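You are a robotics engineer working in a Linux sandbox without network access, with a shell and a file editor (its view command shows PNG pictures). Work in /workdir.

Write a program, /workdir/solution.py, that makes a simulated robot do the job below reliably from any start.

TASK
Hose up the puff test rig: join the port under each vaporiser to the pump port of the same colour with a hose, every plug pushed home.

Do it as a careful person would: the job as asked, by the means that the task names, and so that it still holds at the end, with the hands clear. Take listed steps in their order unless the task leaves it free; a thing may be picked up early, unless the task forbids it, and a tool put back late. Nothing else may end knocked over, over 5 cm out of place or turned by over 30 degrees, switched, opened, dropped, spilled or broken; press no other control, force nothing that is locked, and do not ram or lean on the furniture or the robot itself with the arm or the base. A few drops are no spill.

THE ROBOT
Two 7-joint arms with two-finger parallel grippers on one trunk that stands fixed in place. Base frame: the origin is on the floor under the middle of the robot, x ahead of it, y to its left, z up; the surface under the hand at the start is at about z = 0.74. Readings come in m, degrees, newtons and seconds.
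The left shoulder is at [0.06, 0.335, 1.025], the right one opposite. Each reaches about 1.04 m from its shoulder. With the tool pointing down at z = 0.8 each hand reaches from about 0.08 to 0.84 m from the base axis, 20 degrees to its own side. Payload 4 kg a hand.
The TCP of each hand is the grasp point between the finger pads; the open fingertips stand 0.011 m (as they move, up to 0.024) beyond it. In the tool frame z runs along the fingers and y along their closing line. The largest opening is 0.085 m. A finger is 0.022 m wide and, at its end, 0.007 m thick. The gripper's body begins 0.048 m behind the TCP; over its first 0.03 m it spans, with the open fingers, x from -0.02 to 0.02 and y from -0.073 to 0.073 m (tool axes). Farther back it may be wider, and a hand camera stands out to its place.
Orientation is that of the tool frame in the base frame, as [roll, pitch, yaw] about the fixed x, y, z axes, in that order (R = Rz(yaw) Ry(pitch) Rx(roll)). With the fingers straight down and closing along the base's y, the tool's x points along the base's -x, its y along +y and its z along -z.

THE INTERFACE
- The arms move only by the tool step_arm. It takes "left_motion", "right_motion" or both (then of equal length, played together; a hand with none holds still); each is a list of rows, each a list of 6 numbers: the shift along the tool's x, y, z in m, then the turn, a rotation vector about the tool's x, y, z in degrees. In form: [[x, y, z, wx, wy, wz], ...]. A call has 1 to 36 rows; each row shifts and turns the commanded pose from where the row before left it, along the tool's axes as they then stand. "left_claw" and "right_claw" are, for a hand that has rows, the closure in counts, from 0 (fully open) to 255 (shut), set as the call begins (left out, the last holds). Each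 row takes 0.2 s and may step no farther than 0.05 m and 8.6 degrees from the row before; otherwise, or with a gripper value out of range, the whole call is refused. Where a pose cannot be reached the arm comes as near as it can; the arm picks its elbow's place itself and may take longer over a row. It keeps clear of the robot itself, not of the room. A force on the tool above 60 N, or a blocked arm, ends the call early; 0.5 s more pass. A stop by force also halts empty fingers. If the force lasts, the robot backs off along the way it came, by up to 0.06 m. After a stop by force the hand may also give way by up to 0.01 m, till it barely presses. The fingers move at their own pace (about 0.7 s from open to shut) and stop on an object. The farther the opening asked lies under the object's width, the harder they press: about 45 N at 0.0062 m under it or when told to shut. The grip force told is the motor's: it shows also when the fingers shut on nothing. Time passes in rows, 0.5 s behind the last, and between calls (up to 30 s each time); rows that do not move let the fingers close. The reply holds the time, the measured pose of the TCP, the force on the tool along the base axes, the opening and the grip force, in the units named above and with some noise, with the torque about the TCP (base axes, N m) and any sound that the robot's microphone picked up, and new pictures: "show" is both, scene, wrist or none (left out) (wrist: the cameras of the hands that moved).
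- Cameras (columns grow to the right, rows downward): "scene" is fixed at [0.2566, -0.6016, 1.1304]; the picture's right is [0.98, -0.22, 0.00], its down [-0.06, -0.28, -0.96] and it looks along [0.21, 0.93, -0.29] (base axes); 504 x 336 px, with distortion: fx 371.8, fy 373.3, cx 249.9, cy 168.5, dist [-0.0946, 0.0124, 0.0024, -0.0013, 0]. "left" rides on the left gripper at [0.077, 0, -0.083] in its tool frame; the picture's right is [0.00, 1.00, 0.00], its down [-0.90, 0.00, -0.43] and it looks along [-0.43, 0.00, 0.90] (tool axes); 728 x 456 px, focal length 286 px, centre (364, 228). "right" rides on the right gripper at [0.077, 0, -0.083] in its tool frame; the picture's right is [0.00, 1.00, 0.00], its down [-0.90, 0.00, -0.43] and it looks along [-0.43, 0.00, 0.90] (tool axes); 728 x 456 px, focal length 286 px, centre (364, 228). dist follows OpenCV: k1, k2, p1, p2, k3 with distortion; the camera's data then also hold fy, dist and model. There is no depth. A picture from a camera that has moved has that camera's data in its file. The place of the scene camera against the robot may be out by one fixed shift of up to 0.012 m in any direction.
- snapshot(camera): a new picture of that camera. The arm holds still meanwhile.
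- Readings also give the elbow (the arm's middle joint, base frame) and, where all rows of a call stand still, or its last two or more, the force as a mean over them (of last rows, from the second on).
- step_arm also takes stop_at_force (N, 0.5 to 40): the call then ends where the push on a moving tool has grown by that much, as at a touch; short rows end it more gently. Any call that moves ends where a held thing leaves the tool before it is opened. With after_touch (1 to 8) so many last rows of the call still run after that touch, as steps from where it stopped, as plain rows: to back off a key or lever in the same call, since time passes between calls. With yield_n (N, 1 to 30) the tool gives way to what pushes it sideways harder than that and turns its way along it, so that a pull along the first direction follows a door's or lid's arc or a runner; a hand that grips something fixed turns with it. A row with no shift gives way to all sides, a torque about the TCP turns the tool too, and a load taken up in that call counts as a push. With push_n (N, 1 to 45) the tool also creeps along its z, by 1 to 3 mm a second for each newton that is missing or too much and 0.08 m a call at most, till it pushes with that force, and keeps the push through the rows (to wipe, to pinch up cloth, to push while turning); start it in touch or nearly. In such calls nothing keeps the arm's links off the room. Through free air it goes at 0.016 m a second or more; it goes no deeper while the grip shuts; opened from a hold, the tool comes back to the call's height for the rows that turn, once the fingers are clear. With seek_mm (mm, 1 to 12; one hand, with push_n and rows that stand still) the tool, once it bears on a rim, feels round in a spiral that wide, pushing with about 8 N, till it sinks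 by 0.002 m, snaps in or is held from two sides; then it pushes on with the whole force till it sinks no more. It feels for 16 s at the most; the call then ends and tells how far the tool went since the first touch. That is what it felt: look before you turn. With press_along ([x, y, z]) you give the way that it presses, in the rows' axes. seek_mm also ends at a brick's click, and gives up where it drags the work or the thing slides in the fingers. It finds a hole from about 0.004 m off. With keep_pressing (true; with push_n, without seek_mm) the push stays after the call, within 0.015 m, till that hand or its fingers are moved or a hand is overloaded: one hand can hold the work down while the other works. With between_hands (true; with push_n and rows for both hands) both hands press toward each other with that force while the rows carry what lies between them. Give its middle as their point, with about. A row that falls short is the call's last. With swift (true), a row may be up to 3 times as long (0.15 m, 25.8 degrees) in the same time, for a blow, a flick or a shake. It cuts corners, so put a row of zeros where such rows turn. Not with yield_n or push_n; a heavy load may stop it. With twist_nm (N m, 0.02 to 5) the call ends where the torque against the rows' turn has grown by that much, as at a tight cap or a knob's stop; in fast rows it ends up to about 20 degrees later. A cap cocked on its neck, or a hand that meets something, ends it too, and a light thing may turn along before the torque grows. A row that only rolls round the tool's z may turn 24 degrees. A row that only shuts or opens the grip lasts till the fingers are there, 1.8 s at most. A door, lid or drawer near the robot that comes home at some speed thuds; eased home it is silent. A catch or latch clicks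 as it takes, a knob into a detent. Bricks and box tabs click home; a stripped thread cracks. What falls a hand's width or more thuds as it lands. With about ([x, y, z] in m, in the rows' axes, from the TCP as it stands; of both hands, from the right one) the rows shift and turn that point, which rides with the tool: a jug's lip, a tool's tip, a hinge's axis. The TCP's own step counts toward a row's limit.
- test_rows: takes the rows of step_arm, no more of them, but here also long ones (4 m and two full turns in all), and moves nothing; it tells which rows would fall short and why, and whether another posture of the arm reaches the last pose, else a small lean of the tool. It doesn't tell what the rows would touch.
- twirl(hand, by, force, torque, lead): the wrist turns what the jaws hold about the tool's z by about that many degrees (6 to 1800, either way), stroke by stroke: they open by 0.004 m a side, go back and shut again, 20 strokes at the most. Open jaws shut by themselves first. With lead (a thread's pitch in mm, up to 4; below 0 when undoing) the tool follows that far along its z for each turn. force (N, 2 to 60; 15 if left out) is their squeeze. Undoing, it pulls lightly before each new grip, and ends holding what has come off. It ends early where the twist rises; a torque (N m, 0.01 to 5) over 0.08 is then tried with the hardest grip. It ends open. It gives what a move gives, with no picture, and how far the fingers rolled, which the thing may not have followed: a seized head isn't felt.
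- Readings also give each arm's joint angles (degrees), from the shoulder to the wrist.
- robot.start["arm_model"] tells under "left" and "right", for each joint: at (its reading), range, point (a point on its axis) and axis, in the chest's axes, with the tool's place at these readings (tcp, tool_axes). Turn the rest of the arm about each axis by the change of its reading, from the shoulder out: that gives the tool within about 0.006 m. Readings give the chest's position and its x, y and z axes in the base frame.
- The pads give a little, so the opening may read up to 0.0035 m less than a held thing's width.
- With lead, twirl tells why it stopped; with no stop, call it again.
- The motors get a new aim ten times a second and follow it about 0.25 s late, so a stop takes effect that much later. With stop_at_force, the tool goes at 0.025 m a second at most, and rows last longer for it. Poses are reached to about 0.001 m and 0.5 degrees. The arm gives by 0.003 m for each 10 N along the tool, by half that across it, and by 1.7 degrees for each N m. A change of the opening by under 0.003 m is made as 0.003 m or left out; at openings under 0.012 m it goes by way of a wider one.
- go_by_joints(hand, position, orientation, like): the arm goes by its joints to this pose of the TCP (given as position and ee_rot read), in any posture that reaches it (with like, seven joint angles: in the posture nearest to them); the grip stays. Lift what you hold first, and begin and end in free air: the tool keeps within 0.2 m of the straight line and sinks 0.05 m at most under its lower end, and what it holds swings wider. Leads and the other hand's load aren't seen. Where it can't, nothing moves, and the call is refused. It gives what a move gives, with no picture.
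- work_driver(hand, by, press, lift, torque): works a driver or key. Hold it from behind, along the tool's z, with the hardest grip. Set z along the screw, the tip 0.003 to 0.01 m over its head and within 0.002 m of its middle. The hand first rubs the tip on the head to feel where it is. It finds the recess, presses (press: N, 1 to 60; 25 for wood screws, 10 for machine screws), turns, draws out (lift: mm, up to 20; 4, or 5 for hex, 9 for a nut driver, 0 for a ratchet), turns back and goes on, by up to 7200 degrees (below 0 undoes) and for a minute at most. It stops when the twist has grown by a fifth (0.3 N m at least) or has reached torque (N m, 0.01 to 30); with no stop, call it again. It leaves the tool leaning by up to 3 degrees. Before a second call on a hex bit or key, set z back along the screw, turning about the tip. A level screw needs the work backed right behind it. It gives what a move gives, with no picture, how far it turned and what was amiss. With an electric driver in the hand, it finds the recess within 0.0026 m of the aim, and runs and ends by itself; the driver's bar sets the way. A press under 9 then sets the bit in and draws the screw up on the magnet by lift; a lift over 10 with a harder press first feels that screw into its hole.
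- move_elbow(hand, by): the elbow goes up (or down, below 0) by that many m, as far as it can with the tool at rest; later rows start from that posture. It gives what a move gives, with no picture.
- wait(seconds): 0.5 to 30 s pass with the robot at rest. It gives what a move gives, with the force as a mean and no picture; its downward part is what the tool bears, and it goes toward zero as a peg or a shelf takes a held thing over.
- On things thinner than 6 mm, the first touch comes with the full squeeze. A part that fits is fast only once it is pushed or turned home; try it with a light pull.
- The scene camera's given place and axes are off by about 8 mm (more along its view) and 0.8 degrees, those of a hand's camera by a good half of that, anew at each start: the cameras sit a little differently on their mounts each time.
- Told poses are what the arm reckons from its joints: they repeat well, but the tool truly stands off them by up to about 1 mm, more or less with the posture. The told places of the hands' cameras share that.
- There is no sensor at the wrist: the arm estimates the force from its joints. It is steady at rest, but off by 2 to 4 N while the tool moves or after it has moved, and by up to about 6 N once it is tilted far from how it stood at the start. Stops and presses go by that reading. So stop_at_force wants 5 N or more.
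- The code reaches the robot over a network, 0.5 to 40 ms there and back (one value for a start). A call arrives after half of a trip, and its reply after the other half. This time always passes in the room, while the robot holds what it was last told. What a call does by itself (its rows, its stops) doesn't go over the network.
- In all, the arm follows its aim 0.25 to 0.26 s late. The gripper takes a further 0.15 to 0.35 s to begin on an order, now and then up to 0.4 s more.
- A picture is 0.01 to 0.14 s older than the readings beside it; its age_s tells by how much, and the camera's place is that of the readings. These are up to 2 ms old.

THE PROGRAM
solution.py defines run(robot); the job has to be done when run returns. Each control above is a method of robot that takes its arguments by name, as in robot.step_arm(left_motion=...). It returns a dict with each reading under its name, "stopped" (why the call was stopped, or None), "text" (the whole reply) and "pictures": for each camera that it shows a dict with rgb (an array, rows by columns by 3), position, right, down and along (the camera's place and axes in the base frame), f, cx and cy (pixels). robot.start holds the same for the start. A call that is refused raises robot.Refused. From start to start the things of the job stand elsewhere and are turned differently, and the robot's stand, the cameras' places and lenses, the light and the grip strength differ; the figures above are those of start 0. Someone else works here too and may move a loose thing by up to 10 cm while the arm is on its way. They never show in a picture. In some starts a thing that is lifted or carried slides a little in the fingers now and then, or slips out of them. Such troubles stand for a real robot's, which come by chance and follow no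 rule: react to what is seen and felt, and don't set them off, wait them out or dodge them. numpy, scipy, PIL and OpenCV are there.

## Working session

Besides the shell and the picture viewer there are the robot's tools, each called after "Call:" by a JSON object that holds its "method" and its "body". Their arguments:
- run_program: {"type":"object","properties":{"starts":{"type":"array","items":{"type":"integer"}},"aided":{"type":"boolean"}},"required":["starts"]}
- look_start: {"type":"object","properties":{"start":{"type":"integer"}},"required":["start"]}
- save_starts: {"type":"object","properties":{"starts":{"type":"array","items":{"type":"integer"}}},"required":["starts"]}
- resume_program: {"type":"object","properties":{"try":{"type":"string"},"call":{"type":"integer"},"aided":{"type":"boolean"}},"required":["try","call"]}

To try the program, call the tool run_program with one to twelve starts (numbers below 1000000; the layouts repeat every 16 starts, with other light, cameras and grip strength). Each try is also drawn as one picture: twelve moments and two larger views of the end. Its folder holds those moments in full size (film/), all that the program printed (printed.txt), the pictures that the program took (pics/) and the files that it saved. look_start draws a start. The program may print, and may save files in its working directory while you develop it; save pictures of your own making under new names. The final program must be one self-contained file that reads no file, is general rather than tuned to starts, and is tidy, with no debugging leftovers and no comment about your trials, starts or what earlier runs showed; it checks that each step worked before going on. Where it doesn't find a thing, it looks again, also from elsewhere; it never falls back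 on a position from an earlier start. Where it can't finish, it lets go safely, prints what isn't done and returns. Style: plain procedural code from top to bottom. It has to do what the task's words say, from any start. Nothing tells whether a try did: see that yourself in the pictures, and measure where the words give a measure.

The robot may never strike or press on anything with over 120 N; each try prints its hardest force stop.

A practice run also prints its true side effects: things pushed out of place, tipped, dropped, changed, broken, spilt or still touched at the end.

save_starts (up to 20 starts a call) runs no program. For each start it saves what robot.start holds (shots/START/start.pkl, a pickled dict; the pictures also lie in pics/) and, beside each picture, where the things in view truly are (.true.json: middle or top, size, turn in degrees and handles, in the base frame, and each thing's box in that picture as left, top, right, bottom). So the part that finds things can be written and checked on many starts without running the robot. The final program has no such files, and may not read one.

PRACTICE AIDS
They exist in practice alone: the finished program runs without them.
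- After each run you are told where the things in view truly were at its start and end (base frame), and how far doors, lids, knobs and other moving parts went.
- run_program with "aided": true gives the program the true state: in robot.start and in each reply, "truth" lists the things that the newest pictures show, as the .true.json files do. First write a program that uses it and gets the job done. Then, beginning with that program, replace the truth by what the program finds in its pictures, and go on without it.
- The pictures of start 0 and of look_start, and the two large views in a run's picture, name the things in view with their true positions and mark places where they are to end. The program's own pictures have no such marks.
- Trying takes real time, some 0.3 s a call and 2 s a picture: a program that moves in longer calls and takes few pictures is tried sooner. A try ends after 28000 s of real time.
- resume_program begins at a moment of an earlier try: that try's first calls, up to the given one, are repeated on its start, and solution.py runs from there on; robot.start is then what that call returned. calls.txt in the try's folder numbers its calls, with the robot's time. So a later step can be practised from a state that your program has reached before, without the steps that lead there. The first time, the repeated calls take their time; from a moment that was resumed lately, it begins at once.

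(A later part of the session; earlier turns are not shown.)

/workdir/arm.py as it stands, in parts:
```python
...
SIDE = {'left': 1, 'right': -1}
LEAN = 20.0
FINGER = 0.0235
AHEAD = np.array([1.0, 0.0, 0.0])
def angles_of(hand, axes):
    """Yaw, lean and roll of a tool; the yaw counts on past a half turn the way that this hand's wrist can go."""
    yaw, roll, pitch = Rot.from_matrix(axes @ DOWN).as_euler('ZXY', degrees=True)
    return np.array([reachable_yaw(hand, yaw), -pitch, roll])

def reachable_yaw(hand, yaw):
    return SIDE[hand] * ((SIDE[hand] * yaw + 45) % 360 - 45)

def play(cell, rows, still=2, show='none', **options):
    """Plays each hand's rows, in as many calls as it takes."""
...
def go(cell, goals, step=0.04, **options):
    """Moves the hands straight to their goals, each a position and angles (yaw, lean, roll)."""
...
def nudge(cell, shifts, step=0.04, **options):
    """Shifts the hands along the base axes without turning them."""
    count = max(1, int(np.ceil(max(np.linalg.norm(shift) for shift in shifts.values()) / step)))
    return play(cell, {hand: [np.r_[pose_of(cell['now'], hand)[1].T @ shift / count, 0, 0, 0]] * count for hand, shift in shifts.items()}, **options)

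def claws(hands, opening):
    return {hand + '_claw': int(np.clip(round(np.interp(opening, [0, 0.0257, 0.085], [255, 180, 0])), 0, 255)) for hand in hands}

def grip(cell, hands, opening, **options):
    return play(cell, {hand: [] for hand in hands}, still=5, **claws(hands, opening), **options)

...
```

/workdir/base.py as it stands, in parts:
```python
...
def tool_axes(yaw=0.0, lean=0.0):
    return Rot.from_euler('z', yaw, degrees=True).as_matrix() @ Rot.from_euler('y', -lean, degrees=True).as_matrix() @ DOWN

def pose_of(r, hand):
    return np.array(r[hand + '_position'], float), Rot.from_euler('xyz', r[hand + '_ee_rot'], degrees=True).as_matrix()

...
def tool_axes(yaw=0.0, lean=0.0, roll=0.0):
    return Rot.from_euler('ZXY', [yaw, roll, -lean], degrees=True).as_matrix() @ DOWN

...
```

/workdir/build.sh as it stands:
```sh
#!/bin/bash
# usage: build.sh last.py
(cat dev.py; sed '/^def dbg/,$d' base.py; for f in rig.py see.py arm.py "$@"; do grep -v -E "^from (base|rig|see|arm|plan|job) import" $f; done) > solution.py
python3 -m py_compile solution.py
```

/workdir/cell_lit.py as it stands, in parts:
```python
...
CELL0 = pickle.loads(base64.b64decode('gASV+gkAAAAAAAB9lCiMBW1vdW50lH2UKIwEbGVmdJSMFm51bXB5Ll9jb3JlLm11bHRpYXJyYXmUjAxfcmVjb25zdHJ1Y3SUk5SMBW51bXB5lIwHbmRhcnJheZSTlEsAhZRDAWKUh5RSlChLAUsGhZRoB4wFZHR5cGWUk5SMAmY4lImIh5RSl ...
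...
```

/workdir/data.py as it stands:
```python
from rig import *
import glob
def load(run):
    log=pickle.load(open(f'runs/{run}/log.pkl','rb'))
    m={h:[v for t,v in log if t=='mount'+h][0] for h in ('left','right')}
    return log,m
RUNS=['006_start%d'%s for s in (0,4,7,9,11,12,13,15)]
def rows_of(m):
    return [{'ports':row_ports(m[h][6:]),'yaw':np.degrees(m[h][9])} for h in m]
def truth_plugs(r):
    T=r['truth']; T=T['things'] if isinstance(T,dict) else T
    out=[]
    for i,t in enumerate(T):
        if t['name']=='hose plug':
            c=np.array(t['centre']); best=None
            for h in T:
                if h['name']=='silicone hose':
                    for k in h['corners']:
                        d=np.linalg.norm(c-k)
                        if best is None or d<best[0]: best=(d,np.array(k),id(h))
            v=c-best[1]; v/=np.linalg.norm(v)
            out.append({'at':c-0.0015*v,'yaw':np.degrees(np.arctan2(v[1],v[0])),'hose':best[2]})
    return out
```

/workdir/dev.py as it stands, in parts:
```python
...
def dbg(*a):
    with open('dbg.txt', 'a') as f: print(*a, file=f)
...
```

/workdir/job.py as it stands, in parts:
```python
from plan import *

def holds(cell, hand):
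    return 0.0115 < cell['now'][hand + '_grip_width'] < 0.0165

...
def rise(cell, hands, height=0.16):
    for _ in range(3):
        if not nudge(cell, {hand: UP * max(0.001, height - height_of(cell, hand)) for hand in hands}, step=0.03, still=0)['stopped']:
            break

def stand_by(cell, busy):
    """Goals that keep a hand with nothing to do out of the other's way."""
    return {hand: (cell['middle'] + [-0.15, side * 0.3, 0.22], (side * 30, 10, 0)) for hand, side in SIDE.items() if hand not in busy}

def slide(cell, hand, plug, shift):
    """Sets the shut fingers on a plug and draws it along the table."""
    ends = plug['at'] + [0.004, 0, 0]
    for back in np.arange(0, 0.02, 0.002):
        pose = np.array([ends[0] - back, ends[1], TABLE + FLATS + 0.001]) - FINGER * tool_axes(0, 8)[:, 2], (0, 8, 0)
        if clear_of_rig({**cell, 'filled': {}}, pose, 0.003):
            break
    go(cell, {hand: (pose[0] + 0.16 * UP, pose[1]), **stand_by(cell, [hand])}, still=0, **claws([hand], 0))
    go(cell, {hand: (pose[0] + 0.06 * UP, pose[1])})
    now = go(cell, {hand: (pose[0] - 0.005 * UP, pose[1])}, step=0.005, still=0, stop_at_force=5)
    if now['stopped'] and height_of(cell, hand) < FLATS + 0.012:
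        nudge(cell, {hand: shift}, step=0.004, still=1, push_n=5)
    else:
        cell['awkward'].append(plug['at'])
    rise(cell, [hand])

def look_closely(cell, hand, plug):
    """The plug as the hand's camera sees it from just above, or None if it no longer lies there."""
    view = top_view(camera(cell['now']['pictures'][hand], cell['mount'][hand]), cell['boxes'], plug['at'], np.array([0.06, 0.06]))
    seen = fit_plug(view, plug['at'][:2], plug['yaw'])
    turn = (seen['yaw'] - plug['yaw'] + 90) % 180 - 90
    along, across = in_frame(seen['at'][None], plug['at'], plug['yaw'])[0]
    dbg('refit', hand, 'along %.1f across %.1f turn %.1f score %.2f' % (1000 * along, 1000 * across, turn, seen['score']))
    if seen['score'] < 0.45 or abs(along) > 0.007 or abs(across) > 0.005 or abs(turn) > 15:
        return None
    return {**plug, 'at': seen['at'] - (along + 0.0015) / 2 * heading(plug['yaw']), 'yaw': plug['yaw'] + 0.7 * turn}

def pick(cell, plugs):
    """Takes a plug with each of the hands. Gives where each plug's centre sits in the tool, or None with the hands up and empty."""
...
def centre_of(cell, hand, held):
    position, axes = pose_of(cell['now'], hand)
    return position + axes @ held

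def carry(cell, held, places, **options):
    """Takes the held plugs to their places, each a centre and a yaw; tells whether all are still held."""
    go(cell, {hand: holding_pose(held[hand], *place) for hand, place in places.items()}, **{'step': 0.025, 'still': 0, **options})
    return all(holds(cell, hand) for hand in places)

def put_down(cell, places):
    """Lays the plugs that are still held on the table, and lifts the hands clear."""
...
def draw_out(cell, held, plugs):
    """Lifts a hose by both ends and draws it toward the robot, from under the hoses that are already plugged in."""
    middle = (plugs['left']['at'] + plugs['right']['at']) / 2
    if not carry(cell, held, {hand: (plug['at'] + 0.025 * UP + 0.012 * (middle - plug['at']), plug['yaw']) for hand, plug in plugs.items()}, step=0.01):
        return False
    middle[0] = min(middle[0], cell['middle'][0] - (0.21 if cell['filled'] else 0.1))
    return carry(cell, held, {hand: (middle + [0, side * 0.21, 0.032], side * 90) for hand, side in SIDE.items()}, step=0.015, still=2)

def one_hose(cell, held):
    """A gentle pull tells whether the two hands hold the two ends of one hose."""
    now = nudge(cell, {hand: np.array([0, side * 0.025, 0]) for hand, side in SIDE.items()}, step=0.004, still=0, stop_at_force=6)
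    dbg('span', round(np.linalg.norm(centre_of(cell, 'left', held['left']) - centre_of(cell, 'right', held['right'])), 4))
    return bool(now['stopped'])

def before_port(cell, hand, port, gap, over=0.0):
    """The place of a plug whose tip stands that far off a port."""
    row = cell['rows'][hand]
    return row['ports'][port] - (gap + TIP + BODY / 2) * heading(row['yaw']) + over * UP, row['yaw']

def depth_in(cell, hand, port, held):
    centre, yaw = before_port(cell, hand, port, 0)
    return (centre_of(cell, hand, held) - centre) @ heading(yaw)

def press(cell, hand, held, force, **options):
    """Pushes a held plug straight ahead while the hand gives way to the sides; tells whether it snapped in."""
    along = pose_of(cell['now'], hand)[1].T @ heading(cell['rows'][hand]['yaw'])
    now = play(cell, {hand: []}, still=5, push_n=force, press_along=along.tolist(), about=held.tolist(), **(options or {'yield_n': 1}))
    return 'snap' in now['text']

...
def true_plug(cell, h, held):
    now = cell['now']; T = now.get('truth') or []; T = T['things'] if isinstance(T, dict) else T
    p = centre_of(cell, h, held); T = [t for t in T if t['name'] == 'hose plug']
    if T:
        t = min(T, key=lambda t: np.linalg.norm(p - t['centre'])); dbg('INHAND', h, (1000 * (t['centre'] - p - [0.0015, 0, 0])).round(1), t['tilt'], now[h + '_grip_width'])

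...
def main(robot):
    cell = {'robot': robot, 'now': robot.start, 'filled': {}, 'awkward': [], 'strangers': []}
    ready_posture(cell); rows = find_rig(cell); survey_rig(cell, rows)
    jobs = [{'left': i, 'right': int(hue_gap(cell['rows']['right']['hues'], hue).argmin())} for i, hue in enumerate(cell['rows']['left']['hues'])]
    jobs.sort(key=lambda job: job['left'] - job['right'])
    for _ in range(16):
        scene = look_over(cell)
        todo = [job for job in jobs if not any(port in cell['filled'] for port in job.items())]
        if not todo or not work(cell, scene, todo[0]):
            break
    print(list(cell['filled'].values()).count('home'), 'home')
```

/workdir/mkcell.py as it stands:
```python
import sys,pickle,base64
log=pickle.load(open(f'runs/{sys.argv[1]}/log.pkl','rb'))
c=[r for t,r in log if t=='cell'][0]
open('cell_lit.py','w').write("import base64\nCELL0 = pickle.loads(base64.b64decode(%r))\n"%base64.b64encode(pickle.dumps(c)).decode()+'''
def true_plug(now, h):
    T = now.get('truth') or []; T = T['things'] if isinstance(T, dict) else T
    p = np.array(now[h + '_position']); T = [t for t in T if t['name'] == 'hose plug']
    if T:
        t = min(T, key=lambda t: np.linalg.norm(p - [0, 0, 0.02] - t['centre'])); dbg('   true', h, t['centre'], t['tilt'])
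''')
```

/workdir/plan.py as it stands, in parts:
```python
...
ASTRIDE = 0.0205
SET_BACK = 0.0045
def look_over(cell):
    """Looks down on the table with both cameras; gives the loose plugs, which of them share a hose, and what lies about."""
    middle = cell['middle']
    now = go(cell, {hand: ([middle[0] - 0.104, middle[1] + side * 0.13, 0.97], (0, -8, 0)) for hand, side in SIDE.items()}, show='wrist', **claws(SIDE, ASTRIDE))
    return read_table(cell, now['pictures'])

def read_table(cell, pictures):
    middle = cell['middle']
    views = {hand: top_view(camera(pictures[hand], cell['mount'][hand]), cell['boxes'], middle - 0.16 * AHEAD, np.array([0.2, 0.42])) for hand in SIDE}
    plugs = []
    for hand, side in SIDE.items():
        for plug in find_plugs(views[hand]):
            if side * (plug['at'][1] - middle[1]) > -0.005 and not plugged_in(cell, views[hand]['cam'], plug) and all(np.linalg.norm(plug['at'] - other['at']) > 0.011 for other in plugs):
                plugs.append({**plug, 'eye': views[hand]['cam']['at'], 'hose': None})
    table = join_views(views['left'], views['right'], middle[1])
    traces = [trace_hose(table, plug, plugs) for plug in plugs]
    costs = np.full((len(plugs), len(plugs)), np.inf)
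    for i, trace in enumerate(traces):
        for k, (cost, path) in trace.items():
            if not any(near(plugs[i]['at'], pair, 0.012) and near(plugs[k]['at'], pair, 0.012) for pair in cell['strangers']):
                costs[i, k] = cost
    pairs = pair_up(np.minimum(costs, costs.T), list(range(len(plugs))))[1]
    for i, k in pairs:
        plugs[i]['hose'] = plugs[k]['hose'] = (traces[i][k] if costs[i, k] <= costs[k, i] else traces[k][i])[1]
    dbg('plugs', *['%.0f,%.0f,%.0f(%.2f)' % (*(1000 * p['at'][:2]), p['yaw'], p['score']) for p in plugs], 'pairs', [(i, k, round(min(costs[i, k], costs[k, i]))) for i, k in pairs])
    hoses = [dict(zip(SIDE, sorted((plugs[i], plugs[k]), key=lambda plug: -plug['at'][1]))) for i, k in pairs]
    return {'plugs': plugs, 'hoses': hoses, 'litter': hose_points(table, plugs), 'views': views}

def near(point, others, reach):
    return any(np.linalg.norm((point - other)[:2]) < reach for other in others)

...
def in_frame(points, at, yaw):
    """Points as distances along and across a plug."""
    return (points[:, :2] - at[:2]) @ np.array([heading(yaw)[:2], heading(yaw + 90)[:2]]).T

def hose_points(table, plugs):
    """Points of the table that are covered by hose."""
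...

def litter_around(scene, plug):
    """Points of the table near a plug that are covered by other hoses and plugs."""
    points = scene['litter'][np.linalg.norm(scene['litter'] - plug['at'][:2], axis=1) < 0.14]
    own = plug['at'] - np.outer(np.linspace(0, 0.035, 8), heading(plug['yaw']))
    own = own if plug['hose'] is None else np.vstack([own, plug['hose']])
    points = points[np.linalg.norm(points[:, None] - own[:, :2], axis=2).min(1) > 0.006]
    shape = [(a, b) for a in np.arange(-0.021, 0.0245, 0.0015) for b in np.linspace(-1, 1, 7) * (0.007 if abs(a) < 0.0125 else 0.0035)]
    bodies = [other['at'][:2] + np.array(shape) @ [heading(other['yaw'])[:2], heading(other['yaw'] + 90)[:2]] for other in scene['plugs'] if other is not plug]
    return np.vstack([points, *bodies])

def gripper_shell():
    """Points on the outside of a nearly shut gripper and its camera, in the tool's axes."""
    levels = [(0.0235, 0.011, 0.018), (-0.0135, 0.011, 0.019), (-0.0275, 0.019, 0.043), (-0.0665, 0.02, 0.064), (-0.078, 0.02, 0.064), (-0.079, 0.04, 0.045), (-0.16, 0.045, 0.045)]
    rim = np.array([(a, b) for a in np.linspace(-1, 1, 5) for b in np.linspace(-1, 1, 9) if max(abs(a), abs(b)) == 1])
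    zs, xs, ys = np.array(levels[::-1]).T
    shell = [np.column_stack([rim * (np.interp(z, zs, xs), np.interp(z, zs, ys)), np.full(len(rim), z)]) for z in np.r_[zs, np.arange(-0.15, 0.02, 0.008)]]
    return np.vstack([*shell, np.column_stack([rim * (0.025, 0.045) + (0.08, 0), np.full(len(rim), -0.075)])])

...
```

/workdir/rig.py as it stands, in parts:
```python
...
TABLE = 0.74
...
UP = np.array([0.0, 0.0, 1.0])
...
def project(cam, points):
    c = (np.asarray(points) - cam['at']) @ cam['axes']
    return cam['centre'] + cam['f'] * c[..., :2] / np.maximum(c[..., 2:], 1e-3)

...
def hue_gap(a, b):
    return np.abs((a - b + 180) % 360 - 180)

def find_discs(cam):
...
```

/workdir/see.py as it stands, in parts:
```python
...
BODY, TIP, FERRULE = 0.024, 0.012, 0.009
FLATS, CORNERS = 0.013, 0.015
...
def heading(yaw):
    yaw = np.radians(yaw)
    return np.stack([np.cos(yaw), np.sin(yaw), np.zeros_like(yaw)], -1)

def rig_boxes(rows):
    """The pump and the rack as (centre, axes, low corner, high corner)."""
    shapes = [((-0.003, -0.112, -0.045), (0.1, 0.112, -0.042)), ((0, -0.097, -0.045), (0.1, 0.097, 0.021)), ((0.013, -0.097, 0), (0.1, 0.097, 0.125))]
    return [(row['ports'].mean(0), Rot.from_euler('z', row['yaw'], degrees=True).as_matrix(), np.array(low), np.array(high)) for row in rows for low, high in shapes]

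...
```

```bash
cd /workdir && grep -n -B3 -A1 "^START" runs/011_start9/dbg.txt | tail -12 | cut -c1-110; python3 mkcell.py 011_start9; sed -i 's/def true_plug(now, h)/def true_at(now, h)/' cell_lit.py mkcell.py
cat > exp4.py <<'EOF'
def shove_home(cell, hand, port):
    """Pushes on the rear face of a plug that stands in its bore, with the fingers on both sides of the hose."""
    row = cell['rows'][hand]
    axes = tool_axes(row['yaw'], 2)
    edge = np.array([-0.011, 0, FINGER - 0.008])
    grip(cell, [hand], ASTRIDE + 0.002)
    go(cell, {hand: (row['ports'][port] - (BODY + TIP + 0.001) * heading(row['yaw']) - axes @ edge, (row['yaw'], 2, 0))}, step=0.01)
    grip(cell, [hand], 0.009)
    nudge(cell, {hand: 0.015 * heading(row['yaw'])}, step=0.003, still=0, stop_at_force=6)
    for force in (12, 24, 32, 39, 45):
        snapped = press(cell, hand, edge, force)
        dbg('PUSH shove', hand, force, 'depth %.1f' % (1000 * (depth_in(cell, hand, port, edge) + BODY / 2)), snapped)
        if snapped:
            break
    press(cell, hand, edge, 2)
    grip(cell, [hand], ASTRIDE, show='wrist'); true_at(cell['now'], hand)
def main(robot):
    cell = {'robot': robot, 'now': robot.start, **CELL0}
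    for hand, port in (('right', 3), ('left', 4)): shove_home(cell, hand, port)
    rise(cell, SIDE)
EOF
./build.sh cell_lit.py plan.py job.py exp4.py
```

```text
419-213 press r 0.609 -0.0871 0.8054 | 179.7 19.9 179.4 F -4.22 0.97 -2.67 w 0.0148 t 419.2 
--
501-254 carry l 0.5985 0.2633 0.8049 | -179.7 19.9 -179.7 F 2.02 -0.71 0.05 w 0.0148 t 496.9 
502-255 carry l 0.6048 0.2639 0.8048 | 179.7 20.1 179.7 F 1.9 -1.5 -0.1 w 0.0148 t 498.5 row 5 (left hand): th
503-256 press l 0.608 0.2641 0.8044 | 179.8 19.8 179.6 F -9.61 -0.77 1.79 w 0.0148 t 500.0 
504:START left 0 depth 5.5 off [ 0.7 -0.3]
505-257 press l 0.6077 0.2641 0.804 | 179.9 20.4 179.7 F -3.68 -2.49 -1.29 w 0.0148 t 501.5 
506-258 carry r 0.5983 -0.0161 0.8056 | -179.7 20.2 -179.9 F -0.31 -1.4 -2.41 w 0.0148 t 502.6 
507-259 carry r 0.6069 -0.0154 0.8058 | 179.8 19.8 179.8 F 0.4 -0.2 -1.9 w 0.0148 t 504.3 row 6 (right hand): 
508-260 press r 0.6081 -0.0155 0.8058 | 179.3 19.5 179.4 F -9.88 -1.64 0.31 w 0.0148 t 505.8 
509:START right 0 depth 5.5 off [ 0.7 -0. ]
510-261 press r 0.6079 -0.0158 0.805 | 179.2 20.6 179.7 F -3.39 0.61 -2.95 w 0.0148 t 507.3 
```

Call:
{"method": "resume_program", "body": {"try": "011_start9", "call": 260, "aided": true}}

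```text
start 9: the program ran to its end; ended at 544 s after 22 calls; force stops 0; side effects: none; picture: runs/012_start9/film.png
truly, at the start (base frame, m): silicone hose middle [0.397, 0.076, 0.743]; hose plug middle [0.408, 0.293, 0.746], turned -77.0 degrees; hose plug middle [0.386, -0.141, 0.746], turned 108.0 degrees; silicone hose middle [0.451, 0.125, 0.743]; hose plug middle [0.483, 0.339, 0.746], turned 24.0 degrees; hose plug middle [0.42, -0.089, 0.746], turned -173.0 degrees; silicone hose middle [0.463, 0.041, 0.747]; hose plug middle [0.508, 0.254, 0.748], turned -9.0 degrees; hose plug middle [0.449, -0.175, 0.746], turned 2.0 degrees; silicone hose middle [0.518, 0.088, 0.743]; hose plug middle [0.518, 0.306, 0.746], turned -40.0 degrees; hose plug middle [0.518, -0.129, 0.746], turned 100.0 degrees; silicone hose middle [0.584, 0.104, 0.743]; hose plug middle [0.592, 0.321, 0.746], turned -75.0 degrees; hose plug middle [0.577, -0.114, 0.746], turned 112.0 degrees
truly, at the end (base frame, m): silicone hose middle [0.535, 0.126, 0.776]; hose plug middle [0.628, 0.264, 0.785], turned -20.0 degrees; hose plug middle [0.624, -0.016, 0.786], turned 43.0 degrees; silicone hose middle [0.537, 0.055, 0.775]; hose plug middle [0.628, 0.192, 0.785], turned -165.0 degrees; hose plug middle [0.628, -0.088, 0.785], turned -112.0 degrees; silicone hose middle [0.536, 0.014, 0.774]; hose plug middle [0.624, 0.156, 0.784], turned -86.0 degrees; hose plug middle [0.628, -0.124, 0.785], turned 89.0 degrees; silicone hose middle [0.524, 0.129, 0.764]; hose plug middle [0.628, 0.228, 0.785], turned 142.0 degrees; hose plug middle [0.628, 0.02, 0.785], turned 122.0 degrees; silicone hose middle [0.525, 0.049, 0.764]; hose plug middle [0.628, 0.121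, 0.785], turned 89.0 degrees; hose plug middle [0.628, -0.052, 0.785], turned -90.0 degrees; red tape gun middle [0.558, 0.489, 0.769], turned 10.0 degrees
```

```bash
cd /workdir && cut -c1-130 runs/012_start9/dbg.txt; sed -n '510,530p' runs/011_start9/dbg.txt | grep " r " | cut -c1-110
```

```text
1 shove_home r 0.6078 -0.0156 0.8053 | 179.2 20.6 179.6 F 1.38 -0.11 -1.4 w 0.0224 t 509.6 
2 shove_home r 0.593 -0.0171 0.8028 | 179.8 2.6 179.8 F -0.59 -0.49 -0.61 w 0.0224 t 511.2 
3 shove_home r 0.5929 -0.017 0.8028 | 179.8 2.6 179.8 F -0.71 -0.14 -0.61 w 0.0092 t 513.1 
4 shove_home r 0.5943 -0.0169 0.8032 | 179.8 2.2 179.9 F -0.3 -0.2 -1.7 w 0.0092 t 514.3 row 4 (right hand): the force on the to
5 press r 0.5949 -0.016 0.8015 | 179.3 1.9 179.9 F -10.1 -1.5 -0.33 w 0.0092 t 515.8 
PUSH shove right 12 depth 3.9 False
6 press r 0.5958 -0.0148 0.8003 | 179.4 0.5 179.8 F -21.31 -2.23 0.52 w 0.0092 t 517.3 
PUSH shove right 24 depth 4.4 False
7 press r 0.596 -0.0148 0.8004 | 179.4 -0.1 -179.9 F -30.38 -1.43 -0.34 w 0.0092 t 518.8 
PUSH shove right 32 depth 4.4 False
8 press r 0.5963 -0.0146 0.8007 | 179.4 -1.1 -179.4 F -36.93 -1.61 -0.48 w 0.0092 t 520.4 
PUSH shove right 39 depth 4.5 False
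9 press r 0.5979 -0.0148 0.803 | 179.2 -2.5 -179.6 F -40.91 -2.31 0.74 w 0.0092 t 521.9 
PUSH shove right 45 depth 5.7 False
10 press r 0.5983 -0.0184 0.8079 | 178.8 1.1 179.5 F -12.89 3.55 -1.84 w 0.0092 t 523.4 
11 shove_home r 0.5983 -0.0182 0.808 | 178.8 1.1 179.5 F 1.01 0.38 -0.04 w 0.0201 t 525.8 
   true right [0.624, -0.016, 0.786] 88
12 shove_home l 0.6076 0.2642 0.8042 | 179.9 20.5 179.7 F 1.85 -2.11 0.59 w 0.0224 t 527.7 
13 shove_home l 0.5909 0.2632 0.799 | -179.9 1.9 179.8 F 1.0 -2.15 2.24 w 0.0224 t 529.2 
14 shove_home l 0.5909 0.2632 0.799 | -179.9 1.9 179.8 F 0.55 -2.04 2.43 w 0.0092 t 531.1 
15 shove_home l 0.5973 0.263 0.7988 | -179.9 1.8 179.9 F -0.8 -1.3 -0.5 w 0.0092 t 532.5 row 5 (left hand): the force on the too
16 press l 0.5978 0.263 0.799 | -180.0 1.1 179.8 F -10.64 -1.3 1.68 w 0.0088 t 534.0 
PUSH shove left 12 depth 6.0 False
17 press l 0.5991 0.2632 0.7995 | 179.9 0.2 179.7 F -21.16 -1.07 3.03 w 0.0088 t 535.5 
PUSH shove left 24 depth 7.0 False
18 press l 0.6013 0.2631 0.7994 | 179.7 0.9 180.0 F -28.81 -2.21 2.42 w 0.0088 t 537.0 
PUSH shove left 32 depth 9.4 False
19 press l 0.6034 0.2632 0.7995 | -179.7 2.4 -179.6 F -35.65 -2.94 0.36 w 0.0088 t 538.5 
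     ['heard: snap']
PUSH shove left 39 depth 11.9 True
20 press l 0.6021 0.2638 0.8017 | -179.4 4.8 -179.2 F -10.01 -1.86 -3.07 w 0.0092 t 540.0 
21 shove_home l 0.6021 0.2637 0.8017 | -179.4 4.7 -179.3 F 1.54 -0.55 0.77 w 0.0201 t 542.2 
   true left [0.628, 0.264, 0.785] 90
22 rise l 0.6033 0.2648 0.9268 | -179.3 5.3 -179.2 F 0.5 -2.0 3.3 w 0.0201 t 543.7 
22 rise r 0.5982 -0.0185 0.9238 | 178.7 1.1 179.6 F 0.7 -0.2 -0.8 w 0.0201 t 543.7 
261 press r 0.6079 -0.0158 0.805 | 179.2 20.6 179.7 F -3.39 0.61 -2.95 w 0.0148 t 507.3 
266 press r 0.6106 -0.0156 0.8051 | 179.7 20.5 -179.9 F -18.16 -2.18 0.49 w 0.0148 t 514.8 
267 press r 0.6118 -0.0161 0.8045 | 179.5 21.6 -179.4 F -28.8 -2.38 -1.53 w 0.0148 t 516.3 
268 press r 0.6153 -0.016 0.8041 | 179.7 24.4 -179.4 F -35.54 -1.17 -4.01 w 0.0148 t 517.8 
269 press r 0.6182 -0.0158 0.8037 | 179.4 26.8 -180.0 F -40.44 -1.71 -3.97 w 0.0148 t 519.3 
270 press r 0.6159 -0.0159 0.8023 | 179.8 34.6 -179.9 F -14.41 2.48 -9.85 w 0.0148 t 520.8 
271 plug_in r 0.6159 -0.0159 0.8024 | 179.8 34.5 -179.9 F 1.04 -0.21 -0.86 w 0.0224 t 523.2 
```

```bash
cd /workdir && cat > exp5.py <<'EOF'
def twist(cell, hand, held, force, turns, **options):
    along = pose_of(cell['now'], hand)[1].T @ heading(cell['rows'][hand]['yaw'])
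    now = play(cell, {hand: [np.zeros(6)] * 3 + [np.r_[0, 0, 0, along * t] for t in turns]}, still=2, push_n=force, press_along=along.tolist(), about=held.tolist(), show='wrist', **options)
    true_at(now, hand)
    return 'snap' in now['text']
def main(robot):
    cell = {'robot': robot, 'now': robot.start, **CELL0}
    held = tool_axes(0, 20).T @ np.array([0.0118, 0, -0.0205])
    for hand, kw in (('right', {}), ('left', {'yield_n': 3})):
        for force in (20, 26, 32):
            if twist(cell, hand, held, force, [3, 3, -3, -3, -3, -3, 3, 3] * 2, **kw): break
        twist(cell, hand, held, 2, [])
    grip(cell, SIDE, ASTRIDE)
    rise(cell, SIDE)
EOF
./build.sh cell_lit.py plan.py job.py exp5.py
```

```text
(no output)
```

Call:
{"method": "resume_program", "body": {"try": "011_start9", "call": 260, "aided": true}}

```text
start 9: the program ran to its end; ended at 538 s after 9 calls; force stops 0; side effects: none; picture: runs/013_start9/film.png
truly, at the start (base frame, m): silicone hose middle [0.397, 0.076, 0.743]; hose plug middle [0.408, 0.293, 0.746], turned -77.0 degrees; hose plug middle [0.386, -0.141, 0.746], turned 108.0 degrees; silicone hose middle [0.451, 0.125, 0.743]; hose plug middle [0.483, 0.339, 0.746], turned 24.0 degrees; hose plug middle [0.42, -0.089, 0.746], turned -173.0 degrees; silicone hose middle [0.463, 0.041, 0.747]; hose plug middle [0.508, 0.254, 0.748], turned -9.0 degrees; hose plug middle [0.449, -0.175, 0.746], turned 2.0 degrees; silicone hose middle [0.518, 0.088, 0.743]; hose plug middle [0.518, 0.306, 0.746], turned -40.0 degrees; hose plug middle [0.518, -0.129, 0.746], turned 100.0 degrees; silicone hose middle [0.584, 0.104, 0.743]; hose plug middle [0.592, 0.321, 0.746], turned -75.0 degrees; hose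 plug middle [0.577, -0.114, 0.746], turned 112.0 degrees
truly, at the end (base frame, m): silicone hose middle [0.537, 0.126, 0.776]; hose plug middle [0.628, 0.264, 0.785], turned -78.0 degrees; hose plug middle [0.628, -0.016, 0.785], turned -124.0 degrees; silicone hose middle [0.537, 0.055, 0.775]; hose plug middle [0.628, 0.192, 0.785], turned -165.0 degrees; hose plug middle [0.628, -0.088, 0.785], turned -115.0 degrees; silicone hose middle [0.536, 0.014, 0.774]; hose plug middle [0.624, 0.156, 0.784], turned -86.0 degrees; hose plug middle [0.628, -0.124, 0.785], turned 89.0 degrees; silicone hose middle [0.524, 0.129, 0.765]; hose plug middle [0.628, 0.228, 0.785], turned 143.0 degrees; hose plug middle [0.628, 0.02, 0.785], turned 120.0 degrees; silicone hose middle [0.525, 0.049, 0.764]; hose plug middle [0.628, 0.121, 0.785], turned 89.0 degrees; hose plug middle [0.628, -0.052, 0.785], turned -90.0 degrees; red tape gun middle [0.558, 0.489, 0.769], turned 10.0 degrees
```

```bash
cd /workdir && cut -c1-130 runs/013_start9/dbg.txt
```

```text
1 twist r 0.6119 -0.0154 0.805 | 179.2 20.0 179.8 F -19.84 -3.16 1.5 w 0.0148 t 512.0 
   true right [0.624, -0.016, 0.785] 90
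2 twist r 0.6143 -0.0154 0.8042 | 179.4 19.0 179.8 F -25.06 -4.8 2.88 w 0.0148 t 516.8 
   true right [0.626, -0.016, 0.784] 93
3 twist r 0.6192 -0.0155 0.8043 | 179.8 18.5 179.8 F -32.62 -7.91 5.62 w 0.0148 t 521.5 
     ['heard: snap']
   true right [0.628, -0.016, 0.785] 91
4 twist r 0.6186 -0.0159 0.8039 | 179.0 20.1 179.5 F -7.09 -1.57 -1.08 w 0.0148 t 523.0 
   true right [0.628, -0.016, 0.785] 91
5 twist l 0.6098 0.264 0.804 | 179.7 19.9 179.8 F -19.52 -2.69 1.23 w 0.0148 t 527.7 
   true left [0.624, 0.264, 0.784] 93
6 twist l 0.614 0.264 0.8053 | 179.6 22.5 178.6 F -27.19 -0.89 -1.25 w 0.0151 t 532.4 
     ['heard: snap']
   true left [0.628, 0.264, 0.785] 90
7 twist l 0.6135 0.2643 0.8053 | 180.0 24.2 178.8 F -6.75 -2.46 -8.68 w 0.0151 t 533.9 
   true left [0.628, 0.264, 0.785] 90
8 main l 0.6135 0.2643 0.8053 | 180.0 24.1 178.9 F -0.34 -1.57 0.62 w 0.0196 t 536.3 
8 main r 0.6185 -0.0158 0.8039 | 179.0 20.3 179.4 F 0.48 -2.62 0.03 w 0.0204 t 536.3 
9 rise l 0.6152 0.2657 0.9341 | 180.0 25.1 178.9 F 1.8 -1.5 0.2 w 0.0196 t 537.8 
9 rise r 0.6192 -0.0177 0.9289 | 179.0 21.0 179.4 F 0.0 -1.8 -0.8 w 0.0204 t 537.8 
```

```bash
cd /workdir && grep -E "^(96|97|98) main" runs/010_start9/dbg.txt | cut -c1-140; grep -E "^(plugs|option|PICK|START|PUSH|INHAND)" runs/011_start13/dbg.txt | grep -v option | cut -c1-100 | sed -n 3,16p
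```

```text
96 main r 0.6154 -0.1234 0.8049 | 179.9 19.3 -179.8 F -30.58 -2.21 -0.51 w 0.0148 t 332.1 
97 main l 0.6135 0.1561 0.8042 | -179.8 18.6 179.5 F 0.28 -1.72 1.71 w 0.0216 t 334.0 
97 main r 0.6204 -0.1235 0.8065 | 179.7 20.0 180.0 F -25.1 -0.75 -0.74 w 0.0216 t 334.0 
98 main l 0.6063 0.1562 0.8487 | -179.8 18.5 179.5 F 1.11 0.12 -0.34 w 0.0216 t 335.5 
98 main r 0.6254 -0.1254 0.8564 | 179.5 21.8 179.5 F -0.85 -0.61 -0.66 w 0.0216 t 335.5 
plugs 387,232,92(0.86) 438,278,92(0.84) 485,296,89(0.82) 593,277,75(0.80) 488,-138,-90(0.85) 445,-15
plugs 387,232,92(0.88) 438,278,90(0.84) 484,296,89(0.81) 593,277,78(0.80) 489,-138,-90(0.85) 574,-15
plugs 387,233,92(0.85) 438,278,89(0.82) 484,296,90(0.83) 591,277,80(0.81) 574,-153,-95(0.84) 489,-13
plugs 387,232,92(0.88) 438,278,90(0.84) 484,296,90(0.82) 591,277,77(0.79) 444,-157,-88(0.85) 488,-13
INHAND left [-0.2  0.   0.6] 90 0.0151
INHAND right [ 0.3 -0.4 -0.2] 90 0.0148
START left 0 depth 6.3 off [0.8 0.4]
START right 0 depth 5.7 off [-0.5 -0.7]
PUSH left 24 depth 7.2 False
PUSH left 32 depth 8.4 False
PUSH left 39 depth 15.2 True
PUSH right 24 depth 8.4 False
PUSH right 32 depth 11.1 True
plugs 387,232,92(0.86) 438,278,92(0.81) 484,296,89(0.83) 612,196,52(0.67) 489,-138,-90(0.85) 445,-15
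```

```bash
cd /workdir && python3 - <<'EOF'
s=open('plan.py').read()
s=s[:s.index("def gripper_shell():")]+'''def gripper_shell(opening):
    """Points on the outside of a gripper and its camera, in the tool's axes."""
    zs = np.array([-0.16, -0.079, -0.078, -0.0665, -0.0275, -0.0135, FINGER])
    xs = np.array([0.045, 0.04, 0.02, 0.02, 0.019, 0.011, 0.011])
    ys = np.array([0.045, 0.045, 0.062, 0.062, 0.034, 0.008, 0.007]) + opening * np.array([0, 0, 0.1, 0.1, 0.4, 0.5, 0.5])
    rim = np.array([(a, b) for a in np.linspace(-1, 1, 5) for b in np.linspace(-1, 1, 9) if max(abs(a), abs(b)) == 1])
    shell = [np.column_stack([rim * (np.interp(z, zs, xs), np.interp(z, zs, ys)), np.full(len(rim), z)]) for z in np.r_[zs, np.arange(-0.15, 0.02, 0.008)]]
    return np.vstack([*shell, np.column_stack([rim * (0.025, 0.045) + (0.08, 0), np.full(len(rim), -0.075)])])

SHELLS = {opening: gripper_shell(opening) for opening in (0, ASTRIDE)}

def clear_of_rig(cell, pose, margin, opening=ASTRIDE):
    points = pose[0] + SHELLS[opening] @ tool_axes(*pose[1]).T
    plugs = [(cell['rows'][hand]['ports'][i], np.eye(3), np.array([-0.05, -0.007, -0.007]), np.array([0, 0.007, 0.007])) for hand, i in cell['filled']]
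    for centre, axes, low, high in cell['boxes'] + plugs:
        local = (points - centre) @ axes
        if ((local > low - margin) & (local < high + margin)).all(1).any():
            return False
    return True

def grasp_pose(plug, height):
    """The pose in which the fingers stand astride the rear of a plug with their ends that far over the table."""
    ends = plug['at'] - SET_BACK * heading(plug['yaw'])
    ends[2] = TABLE + height + 0.011 * np.sin(np.radians(LEAN))
    return ends - FINGER * tool_axes(plug['yaw'], LEAN)[:, 2], (plug['yaw'], LEAN, 0)

def in_the_way(litter, plug, spare):
    """How much lies where the fingers have to come down."""
    along, across = in_frame(litter, plug['at'], plug['yaw']).T
    return np.sum((along > -0.02 - spare) & (along < 0.006 + spare) & (np.abs(across) < 0.0155 + spare))

def graspable(cell, litter, hand, plug, spare=0.0):
    return (-20 < SIDE[hand] * reachable_yaw(hand, plug['yaw']) < 290 and not near(plug['at'], cell['awkward'], 0.007 + spare)
            and in_the_way(litter, plug, spare) < 6 and clear_of_rig(cell, grasp_pose(plug, 0), 0.003 + 2 * spare))

def hook_pose(cell, scene, hand, plug, way):
    """A pose of the shut fingers beside a plug, higher than a hose, from which they can push it the given way."""
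    yaw = SIDE[hand] * (SIDE[hand] * plug['yaw'] % 180)
    side = np.sign(way @ heading(yaw + 90))
    for back in (0.006, 0.012, 0.0):
        corner = plug['at'] - back * heading(plug['yaw']) - (CORNERS / 2 + 0.0025) * way
        corner[2] = TABLE + 0.005
        for roll in (0, -30 * side):
            pose = corner - tool_axes(yaw, 0, roll) @ [0, side * 0.007, FINGER], (yaw, 0, roll)
            if clear_of_rig(cell, pose, 0.002, 0) and not near(corner - 0.007 * way, [other['at'] for other in scene['plugs'] if other is not plug], 0.016):
                return pose
    return None

def plan_push(cell, scene, litter, hand, plug):
    """The easiest push to the side that frees a plug for the fingers: its cost, the fingers' pose and their shift."""
    plans = [(np.inf, None, None)]
    for bearing in (plug['yaw'] + 90, plug['yaw'] - 90):
        way = heading(bearing)
        pose = hook_pose(cell, scene, hand, plug, way)
        along, across = in_frame(litter, plug['at'], bearing).T
        for reach in np.arange(0.008, 0.1, 0.004) if pose else []:
            moved = {**plug, 'at': plug['at'] + reach * way}
            place = moved['at'] - cell['middle']
            if -0.26 < place[0] and abs(place[1]) < max(0.28, abs(plug['at'][1] - cell['middle'][1]) + 0.01) and graspable(cell, litter[:0], hand, moved, 0.004):
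                swept = np.sum((along > 0) & (along < reach + 0.007) & (np.abs(across) < 0.02))
                plans.append((reach + 0.1 * (swept > 20) + 0.1 * min(1, in_the_way(litter, moved, 0.004) / 20), pose, (reach + 0.0025) * way))
    return min(plans, key=lambda plan: plan[0])

def free_place(cell, scene, hand, plug, wish):
    """The place nearest to the wished one where a plug can be laid down, tip outward, and taken up again."""
    litter = litter_around(scene, plug, wish)
    shifts = sorted(((x, y, 0) for x in np.arange(-0.024, 0.07, 0.006) for y in np.arange(-0.03, 0.031, 0.015)), key=np.linalg.norm)
    places = [{'at': wish + shift, 'yaw': SIDE[hand] * 90.0} for shift in shifts]
    return next((place for place in places if graspable(cell, litter, hand, place, 0.005)), places[0])
'''
s=s.replace('''def litter_around(scene, plug):
    """Points of the table near a plug that are covered by other hoses and plugs."""
    points = scene['litter'][np.linalg.norm(scene['litter'] - plug['at'][:2], axis=1) < 0.14]''','''def litter_around(scene, plug, spot):
    """Points of the table near a spot that are covered by hoses and plugs other than this plug and its hose."""
    points = scene['litter'][np.linalg.norm(scene['litter'] - spot[:2], axis=1) < 0.14]''')
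s=s.replace('''    plugs = []
    for hand, side in SIDE.items():
        for plug''','''    for hand, view in views.items():
        bores = [disc['pixel'] for disc in find_discs(view['cam'])]
        for i, pixel in enumerate(project(view['cam'], cell['rows'][hand]['ports'])):
            if near(pixel, bores, 3) and cell['filled'].pop((hand, i), None):
                dbg('NOTE port empty', hand, i)
    plugs = []
    for hand, side in SIDE.items():
        for plug''')
s=s.replace("'litter': hose_points(table, plugs), 'views': views}","'litter': hose_points(table, plugs)}")
open('plan.py','w').write(s)

s=open('job.py').read()
a=s.index("def slide("); b=s.index("def look_closely")
s=s[:a]+'''def push_aside(cell, hand, pose, shift):
    """Sets the shut fingers down beside a plug and pushes it along the table."""
    position, angles = pose
    go(cell, {hand: (position + 0.16 * UP, angles), **stand_by(cell, [hand])}, still=0, **claws([hand], 0))
    go(cell, {hand: (position + 0.06 * UP, angles)}, step=0.03)
    now = go(cell, {hand: pose}, step=0.005, stop_at_force=6)
    over = pose_of(now, hand)[0][2] - position[2]
    dbg('NOTE push aside', hand, (1000 * shift).round(), 'over %.1f' % (1000 * over))
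    if over < 0.005:
        nudge(cell, {hand: shift + (0.001 * UP if now['stopped'] else 0)}, step=0.005, still=1, stop_at_force=12)
        nudge(cell, {hand: -0.002 * shift / np.linalg.norm(shift)}, still=0)
    rise(cell, [hand])

'''+s[b:]
a=s.index("def press("); b=s.index("def true_plug")
s=s[:a]+'''def press(cell, hand, point, force, twist=False, **options):
    """Pushes a plug straight ahead while the hand gives way to the sides, with small twists if asked; tells whether it snapped in."""
    along = pose_of(cell['now'], hand)[1].T @ heading(cell['rows'][hand]['yaw'])
    turns = [0, 0, 0] + [3, 3, -3, -3, -3, -3, 3, 3] * (2 if twist else 0)
    now = play(cell, {hand: [np.r_[0, 0, 0, turn * along] for turn in turns]}, push_n=force, press_along=along.tolist(), about=point.tolist(), **(options or {'yield_n': 3}))
    return 'snap' in now['text']

def start_plug(cell, hand, port, held):
    """Sets the tip of a held plug into the bore, feeling for it if need be; tells whether it went in."""
    for attempt in range(3):
        if not carry(cell, {hand: held}, {hand: before_port(cell, hand, port, 0.004)}, still=2):
            return False
        carry(cell, {hand: held}, {hand: before_port(cell, hand, port, -0.012)}, step=0.003, stop_at_force=8)
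        snapped = False
        if attempt and holds(cell, hand) and depth_in(cell, hand, port, held) < 0.002:
            snapped = press(cell, hand, held, 9, seek_mm=3 * attempt + 1)
        if holds(cell, hand):
            snapped = press(cell, hand, held, 14, yield_n=1) or snapped
        depth = depth_in(cell, hand, port, held)
        dbg('START', hand, attempt, 'depth %.1f' % (1000 * depth), 'off', (1000 * (centre_of(cell, hand, held) - cell['rows'][hand]['ports'][port])[1:]).round(1))
        snapped = press(cell, hand, held, 2) or snapped
        if snapped or not holds(cell, hand):
            cell['filled'][hand, port] = 'home' if snapped else 'short'
            return snapped
        if depth > 0.0035:
            return True
    return False

def push_home(cell, hand, port, held):
    """Pushes a plug that is held in its bore harder and harder, till it snaps in or slides in the fingers."""
    for force in (22, 28, 34):
        snapped = press(cell, hand, held, force, twist=True)
        dbg('PUSH', hand, force, 'depth %.1f' % (1000 * depth_in(cell, hand, port, held)), snapped, 'lean %.0f' % angles_of(hand, pose_of(cell['now'], hand)[1])[1])
        if snapped or not holds(cell, hand) or depth_in(cell, hand, port, held) > TIP + 0.003:
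            break
    cell['filled'][hand, port] = 'home' if press(cell, hand, held, 2) or snapped else 'short'

def shove_pose(cell, hand, port, over=0.0):
    row = cell['rows'][hand]
    return row['ports'][port] - (BODY + TIP + 0.001) * heading(row['yaw']) + over * UP - tool_axes(row['yaw'], 2) @ EDGE, (row['yaw'], 2, 0)

def shove_home(cell, hand, port):
    """Pushes a plug that stands in its bore home by its rear face, with a finger on each side of the hose."""
    go(cell, {hand: shove_pose(cell, hand, port)}, step=0.005, stop_at_force=12)
    grip(cell, [hand], 0.009)
    if not nudge(cell, {hand: (TIP + 0.007) * heading(cell['rows'][hand]['yaw'])}, step=0.003, still=0, stop_at_force=6)['stopped']:
        del cell['filled'][hand, port]
    else:
        for force in (28, 36, 44):
            snapped = press(cell, hand, EDGE, force, twist=True)
            dbg('PUSH shove', hand, force, 'depth %.1f' % (1000 * (depth_in(cell, hand, port, EDGE) + BODY / 2)), snapped)
            if snapped:
                break
        if press(cell, hand, EDGE, 2) or snapped:
            cell['filled'][hand, port] = 'home'
    grip(cell, [hand], ASTRIDE + 0.002)

def plug_in(cell, held, job):
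    """Brings the held plugs to their ports and pushes them home; tells whether they went in."""
    def places(gap, over):
        return {hand: before_port(cell, hand, job[hand], gap, over) for hand in held}
    if not (carry(cell, held, places(0.05, 0.06)) and carry(cell, held, places(0.014, 0.03)) and carry(cell, held, places(0.008, 0), step=0.01, still=2, show='wrist')):
        return False
    for hand in held:
        true_plug(cell, hand, held[hand])
    if not all(start_plug(cell, hand, job[hand], held[hand]) for hand in held):
        for hand in held:
            if (hand, job[hand]) in cell['filled']:
                grip(cell, [hand], ASTRIDE + 0.002)
        nudge(cell, {hand: -0.02 * AHEAD for hand in held}, step=0.005, still=0)
        return False
    for hand in held:
        if (hand, job[hand]) not in cell['filled']:
            push_home(cell, hand, job[hand], held[hand])
    grip(cell, held, ASTRIDE + 0.002)
    for hand in held:
        if cell['filled'][hand, job[hand]] == 'short':
            shove_home(cell, hand, job[hand])
    nudge(cell, {hand: [-0.004, 0, 0.04] for hand in held}, step=0.02, show='wrist')
    rise(cell, held)
    return True

def lay_back(cell, scene, plugs, job):
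    """Puts held plugs back where they lay, or within the hose's reach if its other end is in a port."""
    if any(port in cell['filled'] for port in job.items()):
        plugs = {hand: free_place(cell, scene, hand, plug, cell['rows'][hand]['ports'][job[hand]] + [-0.17, SIDE[hand] * 0.03, 0]) for hand, plug in plugs.items()}
    put_down(cell, plugs)

def fit_hose(cell, scene, plugs, job):
    """Takes a loose hose by both ends and plugs it in."""
    held = pick(cell, plugs)
    if held is None:
        return
    ready = draw_out(cell, held, plugs)
    if ready and not one_hose(cell, held):
        cell['strangers'].append([plug['at'] for plug in plugs.values()])
        ready = False
    if ready:
        ready = carry(cell, held, {hand: (centre_of(cell, hand, held[hand]) + [0, -side * 0.025, 0.06], side * 90) for hand, side in SIDE.items()})
    if not (ready and plug_in(cell, held, job)):
        lay_back(cell, scene, plugs, job)

def fit_end(cell, scene, hand, plug, job):
    """Takes the loose end of a hose whose other end is in its port, and plugs it in."""
    held = pick(cell, {hand: plug})
    if held and not (carry(cell, held, {hand: (plug['at'] + 0.09 * UP, plug['yaw'])}, step=0.015) and plug_in(cell, held, job)):
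        lay_back(cell, scene, {hand: plug}, job)

def draw_end(cell, scene, hand, plug):
    """Takes one end of a hose out to the front corner on that hand's side, which draws the hose straight and away from the rig."""
    dbg('NOTE draw end', hand)
    if pick(cell, {hand: plug}):
        put_down(cell, {hand: free_place(cell, scene, hand, plug, cell['middle'] + [-0.225, SIDE[hand] * 0.255, 0])})

def push_again(cell, hand, port):
    go(cell, {hand: shove_pose(cell, hand, port, 0.1), **stand_by(cell, [hand])}, still=0, **claws([hand], ASTRIDE + 0.002))
    go(cell, {hand: shove_pose(cell, hand, port, 0.03)}, step=0.025)
    shove_home(cell, hand, port)
    rise(cell, [hand])

def out_of_line(cell, hand, plug):
    """How far a plug is from lying on its hand's side with the tip outward; under 1 it lies well enough."""
    return max(hue_gap(plug['yaw'], SIDE[hand] * 90) / 70, (0.25 - SIDE[hand] * (plug['at'][1] - cell['middle'][1])) / 0.25)

def choices(cell, scene, jobs):
    """All that could be done next, each as a cost, the spot that it concerns, and the step with its arguments."""
    unstarted = [job for job in jobs if not any(port in cell['filled'] for port in job.items())]
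    halves = [(hand, job) for job in jobs if job not in unstarted for hand in SIDE if (hand, job[hand]) not in cell['filled']]
    for (hand, port), state in cell['filled'].items():
        if state == 'short':
            yield 0.05, cell['rows'][hand]['ports'][port], push_again, (hand, port)
    singles = [plug for plug in scene['plugs'] if plug['hose'] is None]
    groups = scene['hoses'] if unstarted else []
    if halves or unstarted:
        groups = groups + [{halves[0][0] if halves else 'left' if plug['at'][1] > cell['middle'][1] else 'right': plug} for plug in singles]
    for plugs in groups:
        cost = 0.1 + 0.01 * np.mean([cell['middle'][0] - plug['at'][0] for plug in plugs.values()]) + (0.2 if len(plugs) == 1 else 0)
        litter = {hand: litter_around(scene, plug, plug['at']) for hand, plug in plugs.items()}
        free = {hand: plug for hand, plug in plugs.items() if graspable(cell, litter[hand], hand, plug)}
        if len(free) == 2 and max(out_of_line(cell, *end) for end in free.items()) < 1 and plugs['left']['at'][1] - plugs['right']['at'][1] > 0.33:
            yield cost, plugs['left']['at'], fit_hose, (scene, plugs, unstarted[0])
        for hand, plug in plugs.items():
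            if hand not in free:
                effort, pose, shift = plan_push(cell, scene, litter[hand], hand, plug)
                if pose:
                    yield cost + max(0, effort - 0.1), plug['at'], push_aside, (hand, pose, shift)
            elif len(plugs) == 1 and halves:
                yield cost + 0.1 * abs(len(singles) - len(halves)), plug['at'], fit_end, (scene, hand, plug, halves[0][1])
            else:
                yield cost + 0.13 - 0.02 * min(out_of_line(cell, hand, plug), 2), plug['at'], draw_end, (scene, hand, plug)

def next_step(cell, scene, jobs):
    """Does the cheapest thing that can be done; what has been tried at a spot costs more each time. Tells whether there was any."""
    ranked = []
    for cost, spot, step, arguments in choices(cell, scene, jobs):
        tries = sum(step is earlier and near(spot, [place], 0.012) for earlier, place in cell['tried'])
        if tries < 4:
            ranked.append((cost + 0.06 * tries, spot, step, arguments))
    if ranked:
        cost, spot, step, arguments = min(ranked, key=lambda choice: choice[0])
        dbg('option', step.__name__, round(cost, 3), (1000 * spot[:2]).round())
        cell['tried'].append((step, spot))
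        step(cell, *arguments)
    return bool(ranked)

'''+s[b:]
s=s.replace("from plan import *\n","from plan import *\nEDGE = np.array([-0.011, 0, FINGER - 0.008])\n")
s=s.replace("'strangers': []}","'strangers': [], 'tried': []}")
a=s.index("    for _ in range(16):")
s=s[:a]+'''    for _ in range(24):
        if not next_step(cell, look_over(cell), jobs):
            break
    print(list(cell['filled'].values()).count('home'), 'home')
'''
open('job.py','w').write(s)
EOF
./build.sh plan.py job.py && cat > t10.py <<'EOF'
from data import *
from job import *
import plan
plan.dbg=lambda *a: None
jobs=[{'left':0,'right':2}]
for run in RUNS:
    log,m=load(run); rows=rows_of(m)
    cell={'mount':{h:m[h][:6] for h in m},'rows':dict(zip(m,rows)),'boxes':rig_boxes(rows),'middle':(m['left'][6:9]+m['right'][6:9])/2,'filled':{},'awkward':[],'strangers':[]}
    t0=time.time(); sc=read_table(cell,[r for t,r in log if t=='over'][0]['pictures']); out=[]
    for c,spot,step,a in sorted(choices(cell,sc,jobs),key=lambda c:c[0]):
        if step is not draw_end: out.append('%s %.3f x%d %s'%(step.__name__[:3],c,1000*(cell['middle'][0]-spot[0]),(a[0][0],a[1][1][2],*(1000*a[2][:2]).round().astype(int).tolist()) if step is push_aside else ''))
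    print(run,'| '.join(out).replace('np.float64',''),round(time.time()-t0,1))
EOF
python3 t10.py
```

```text
006_start0 pus 0.100 x58 ('l', (-30.0), -18, -2)| pus 0.100 x23 ('r', (30.0), -46, -5)| fit 0.101 x78 | fit 0.102 x123 | fit 0.102 x164 | fit 0.102 x228  1.2
006_start4 pus 0.100 x37 ('r', (30.0), -38, -1)| fit 0.101 x79 | fit 0.102 x203 | fit 0.102 x163 | fit 0.103 x254 | pus 0.124 x52 ('l', (-30.0), -26, -1) 1.4
006_start7 fit 0.101 x100 | fit 0.102 x153 | fit 0.102 x191 | fit 0.102 x260 | pus 0.157 x35 ('r', (30.0), -58, -9) 1.2
006_start9 pus 0.101 x47 ('l', (-30.0), -22, 1)| fit 0.101 x121 | pus 0.102 x131 ('l', 0, -10, 2)| fit 0.102 x154 | fit 0.102 x229  1.2
006_start11 pus 0.101 x48 ('l', (-30.0), -26, -2)| fit 0.102 x166 | fit 0.102 x197 | fit 0.102 x239 | pus 0.149 x61 ('r', (30.0), -50, 6) 1.4
006_start12 pus 0.101 x44 ('r', (30.0), -26, -2)| fit 0.101 x62 | fit 0.101 x137 | fit 0.102 x172 | fit 0.102 x235 | pus 0.209 x77 ('l', 0, -10, -1) 1.2
006_start13 pus 0.101 x43 ('l', (-30.0), -17, 7)| fit 0.102 x154 | fit 0.102 x200 | fit 0.102 x250  1.1
006_start15 pus 0.100 x62 ('r', (30.0), -22, 3)| fit 0.102 x164 | pus 0.102 x204 ('l', 0, 10, 2)| fit 0.102 x218 | pus 0.194 x231 ('l', 0, 94, -1) 1.2
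```

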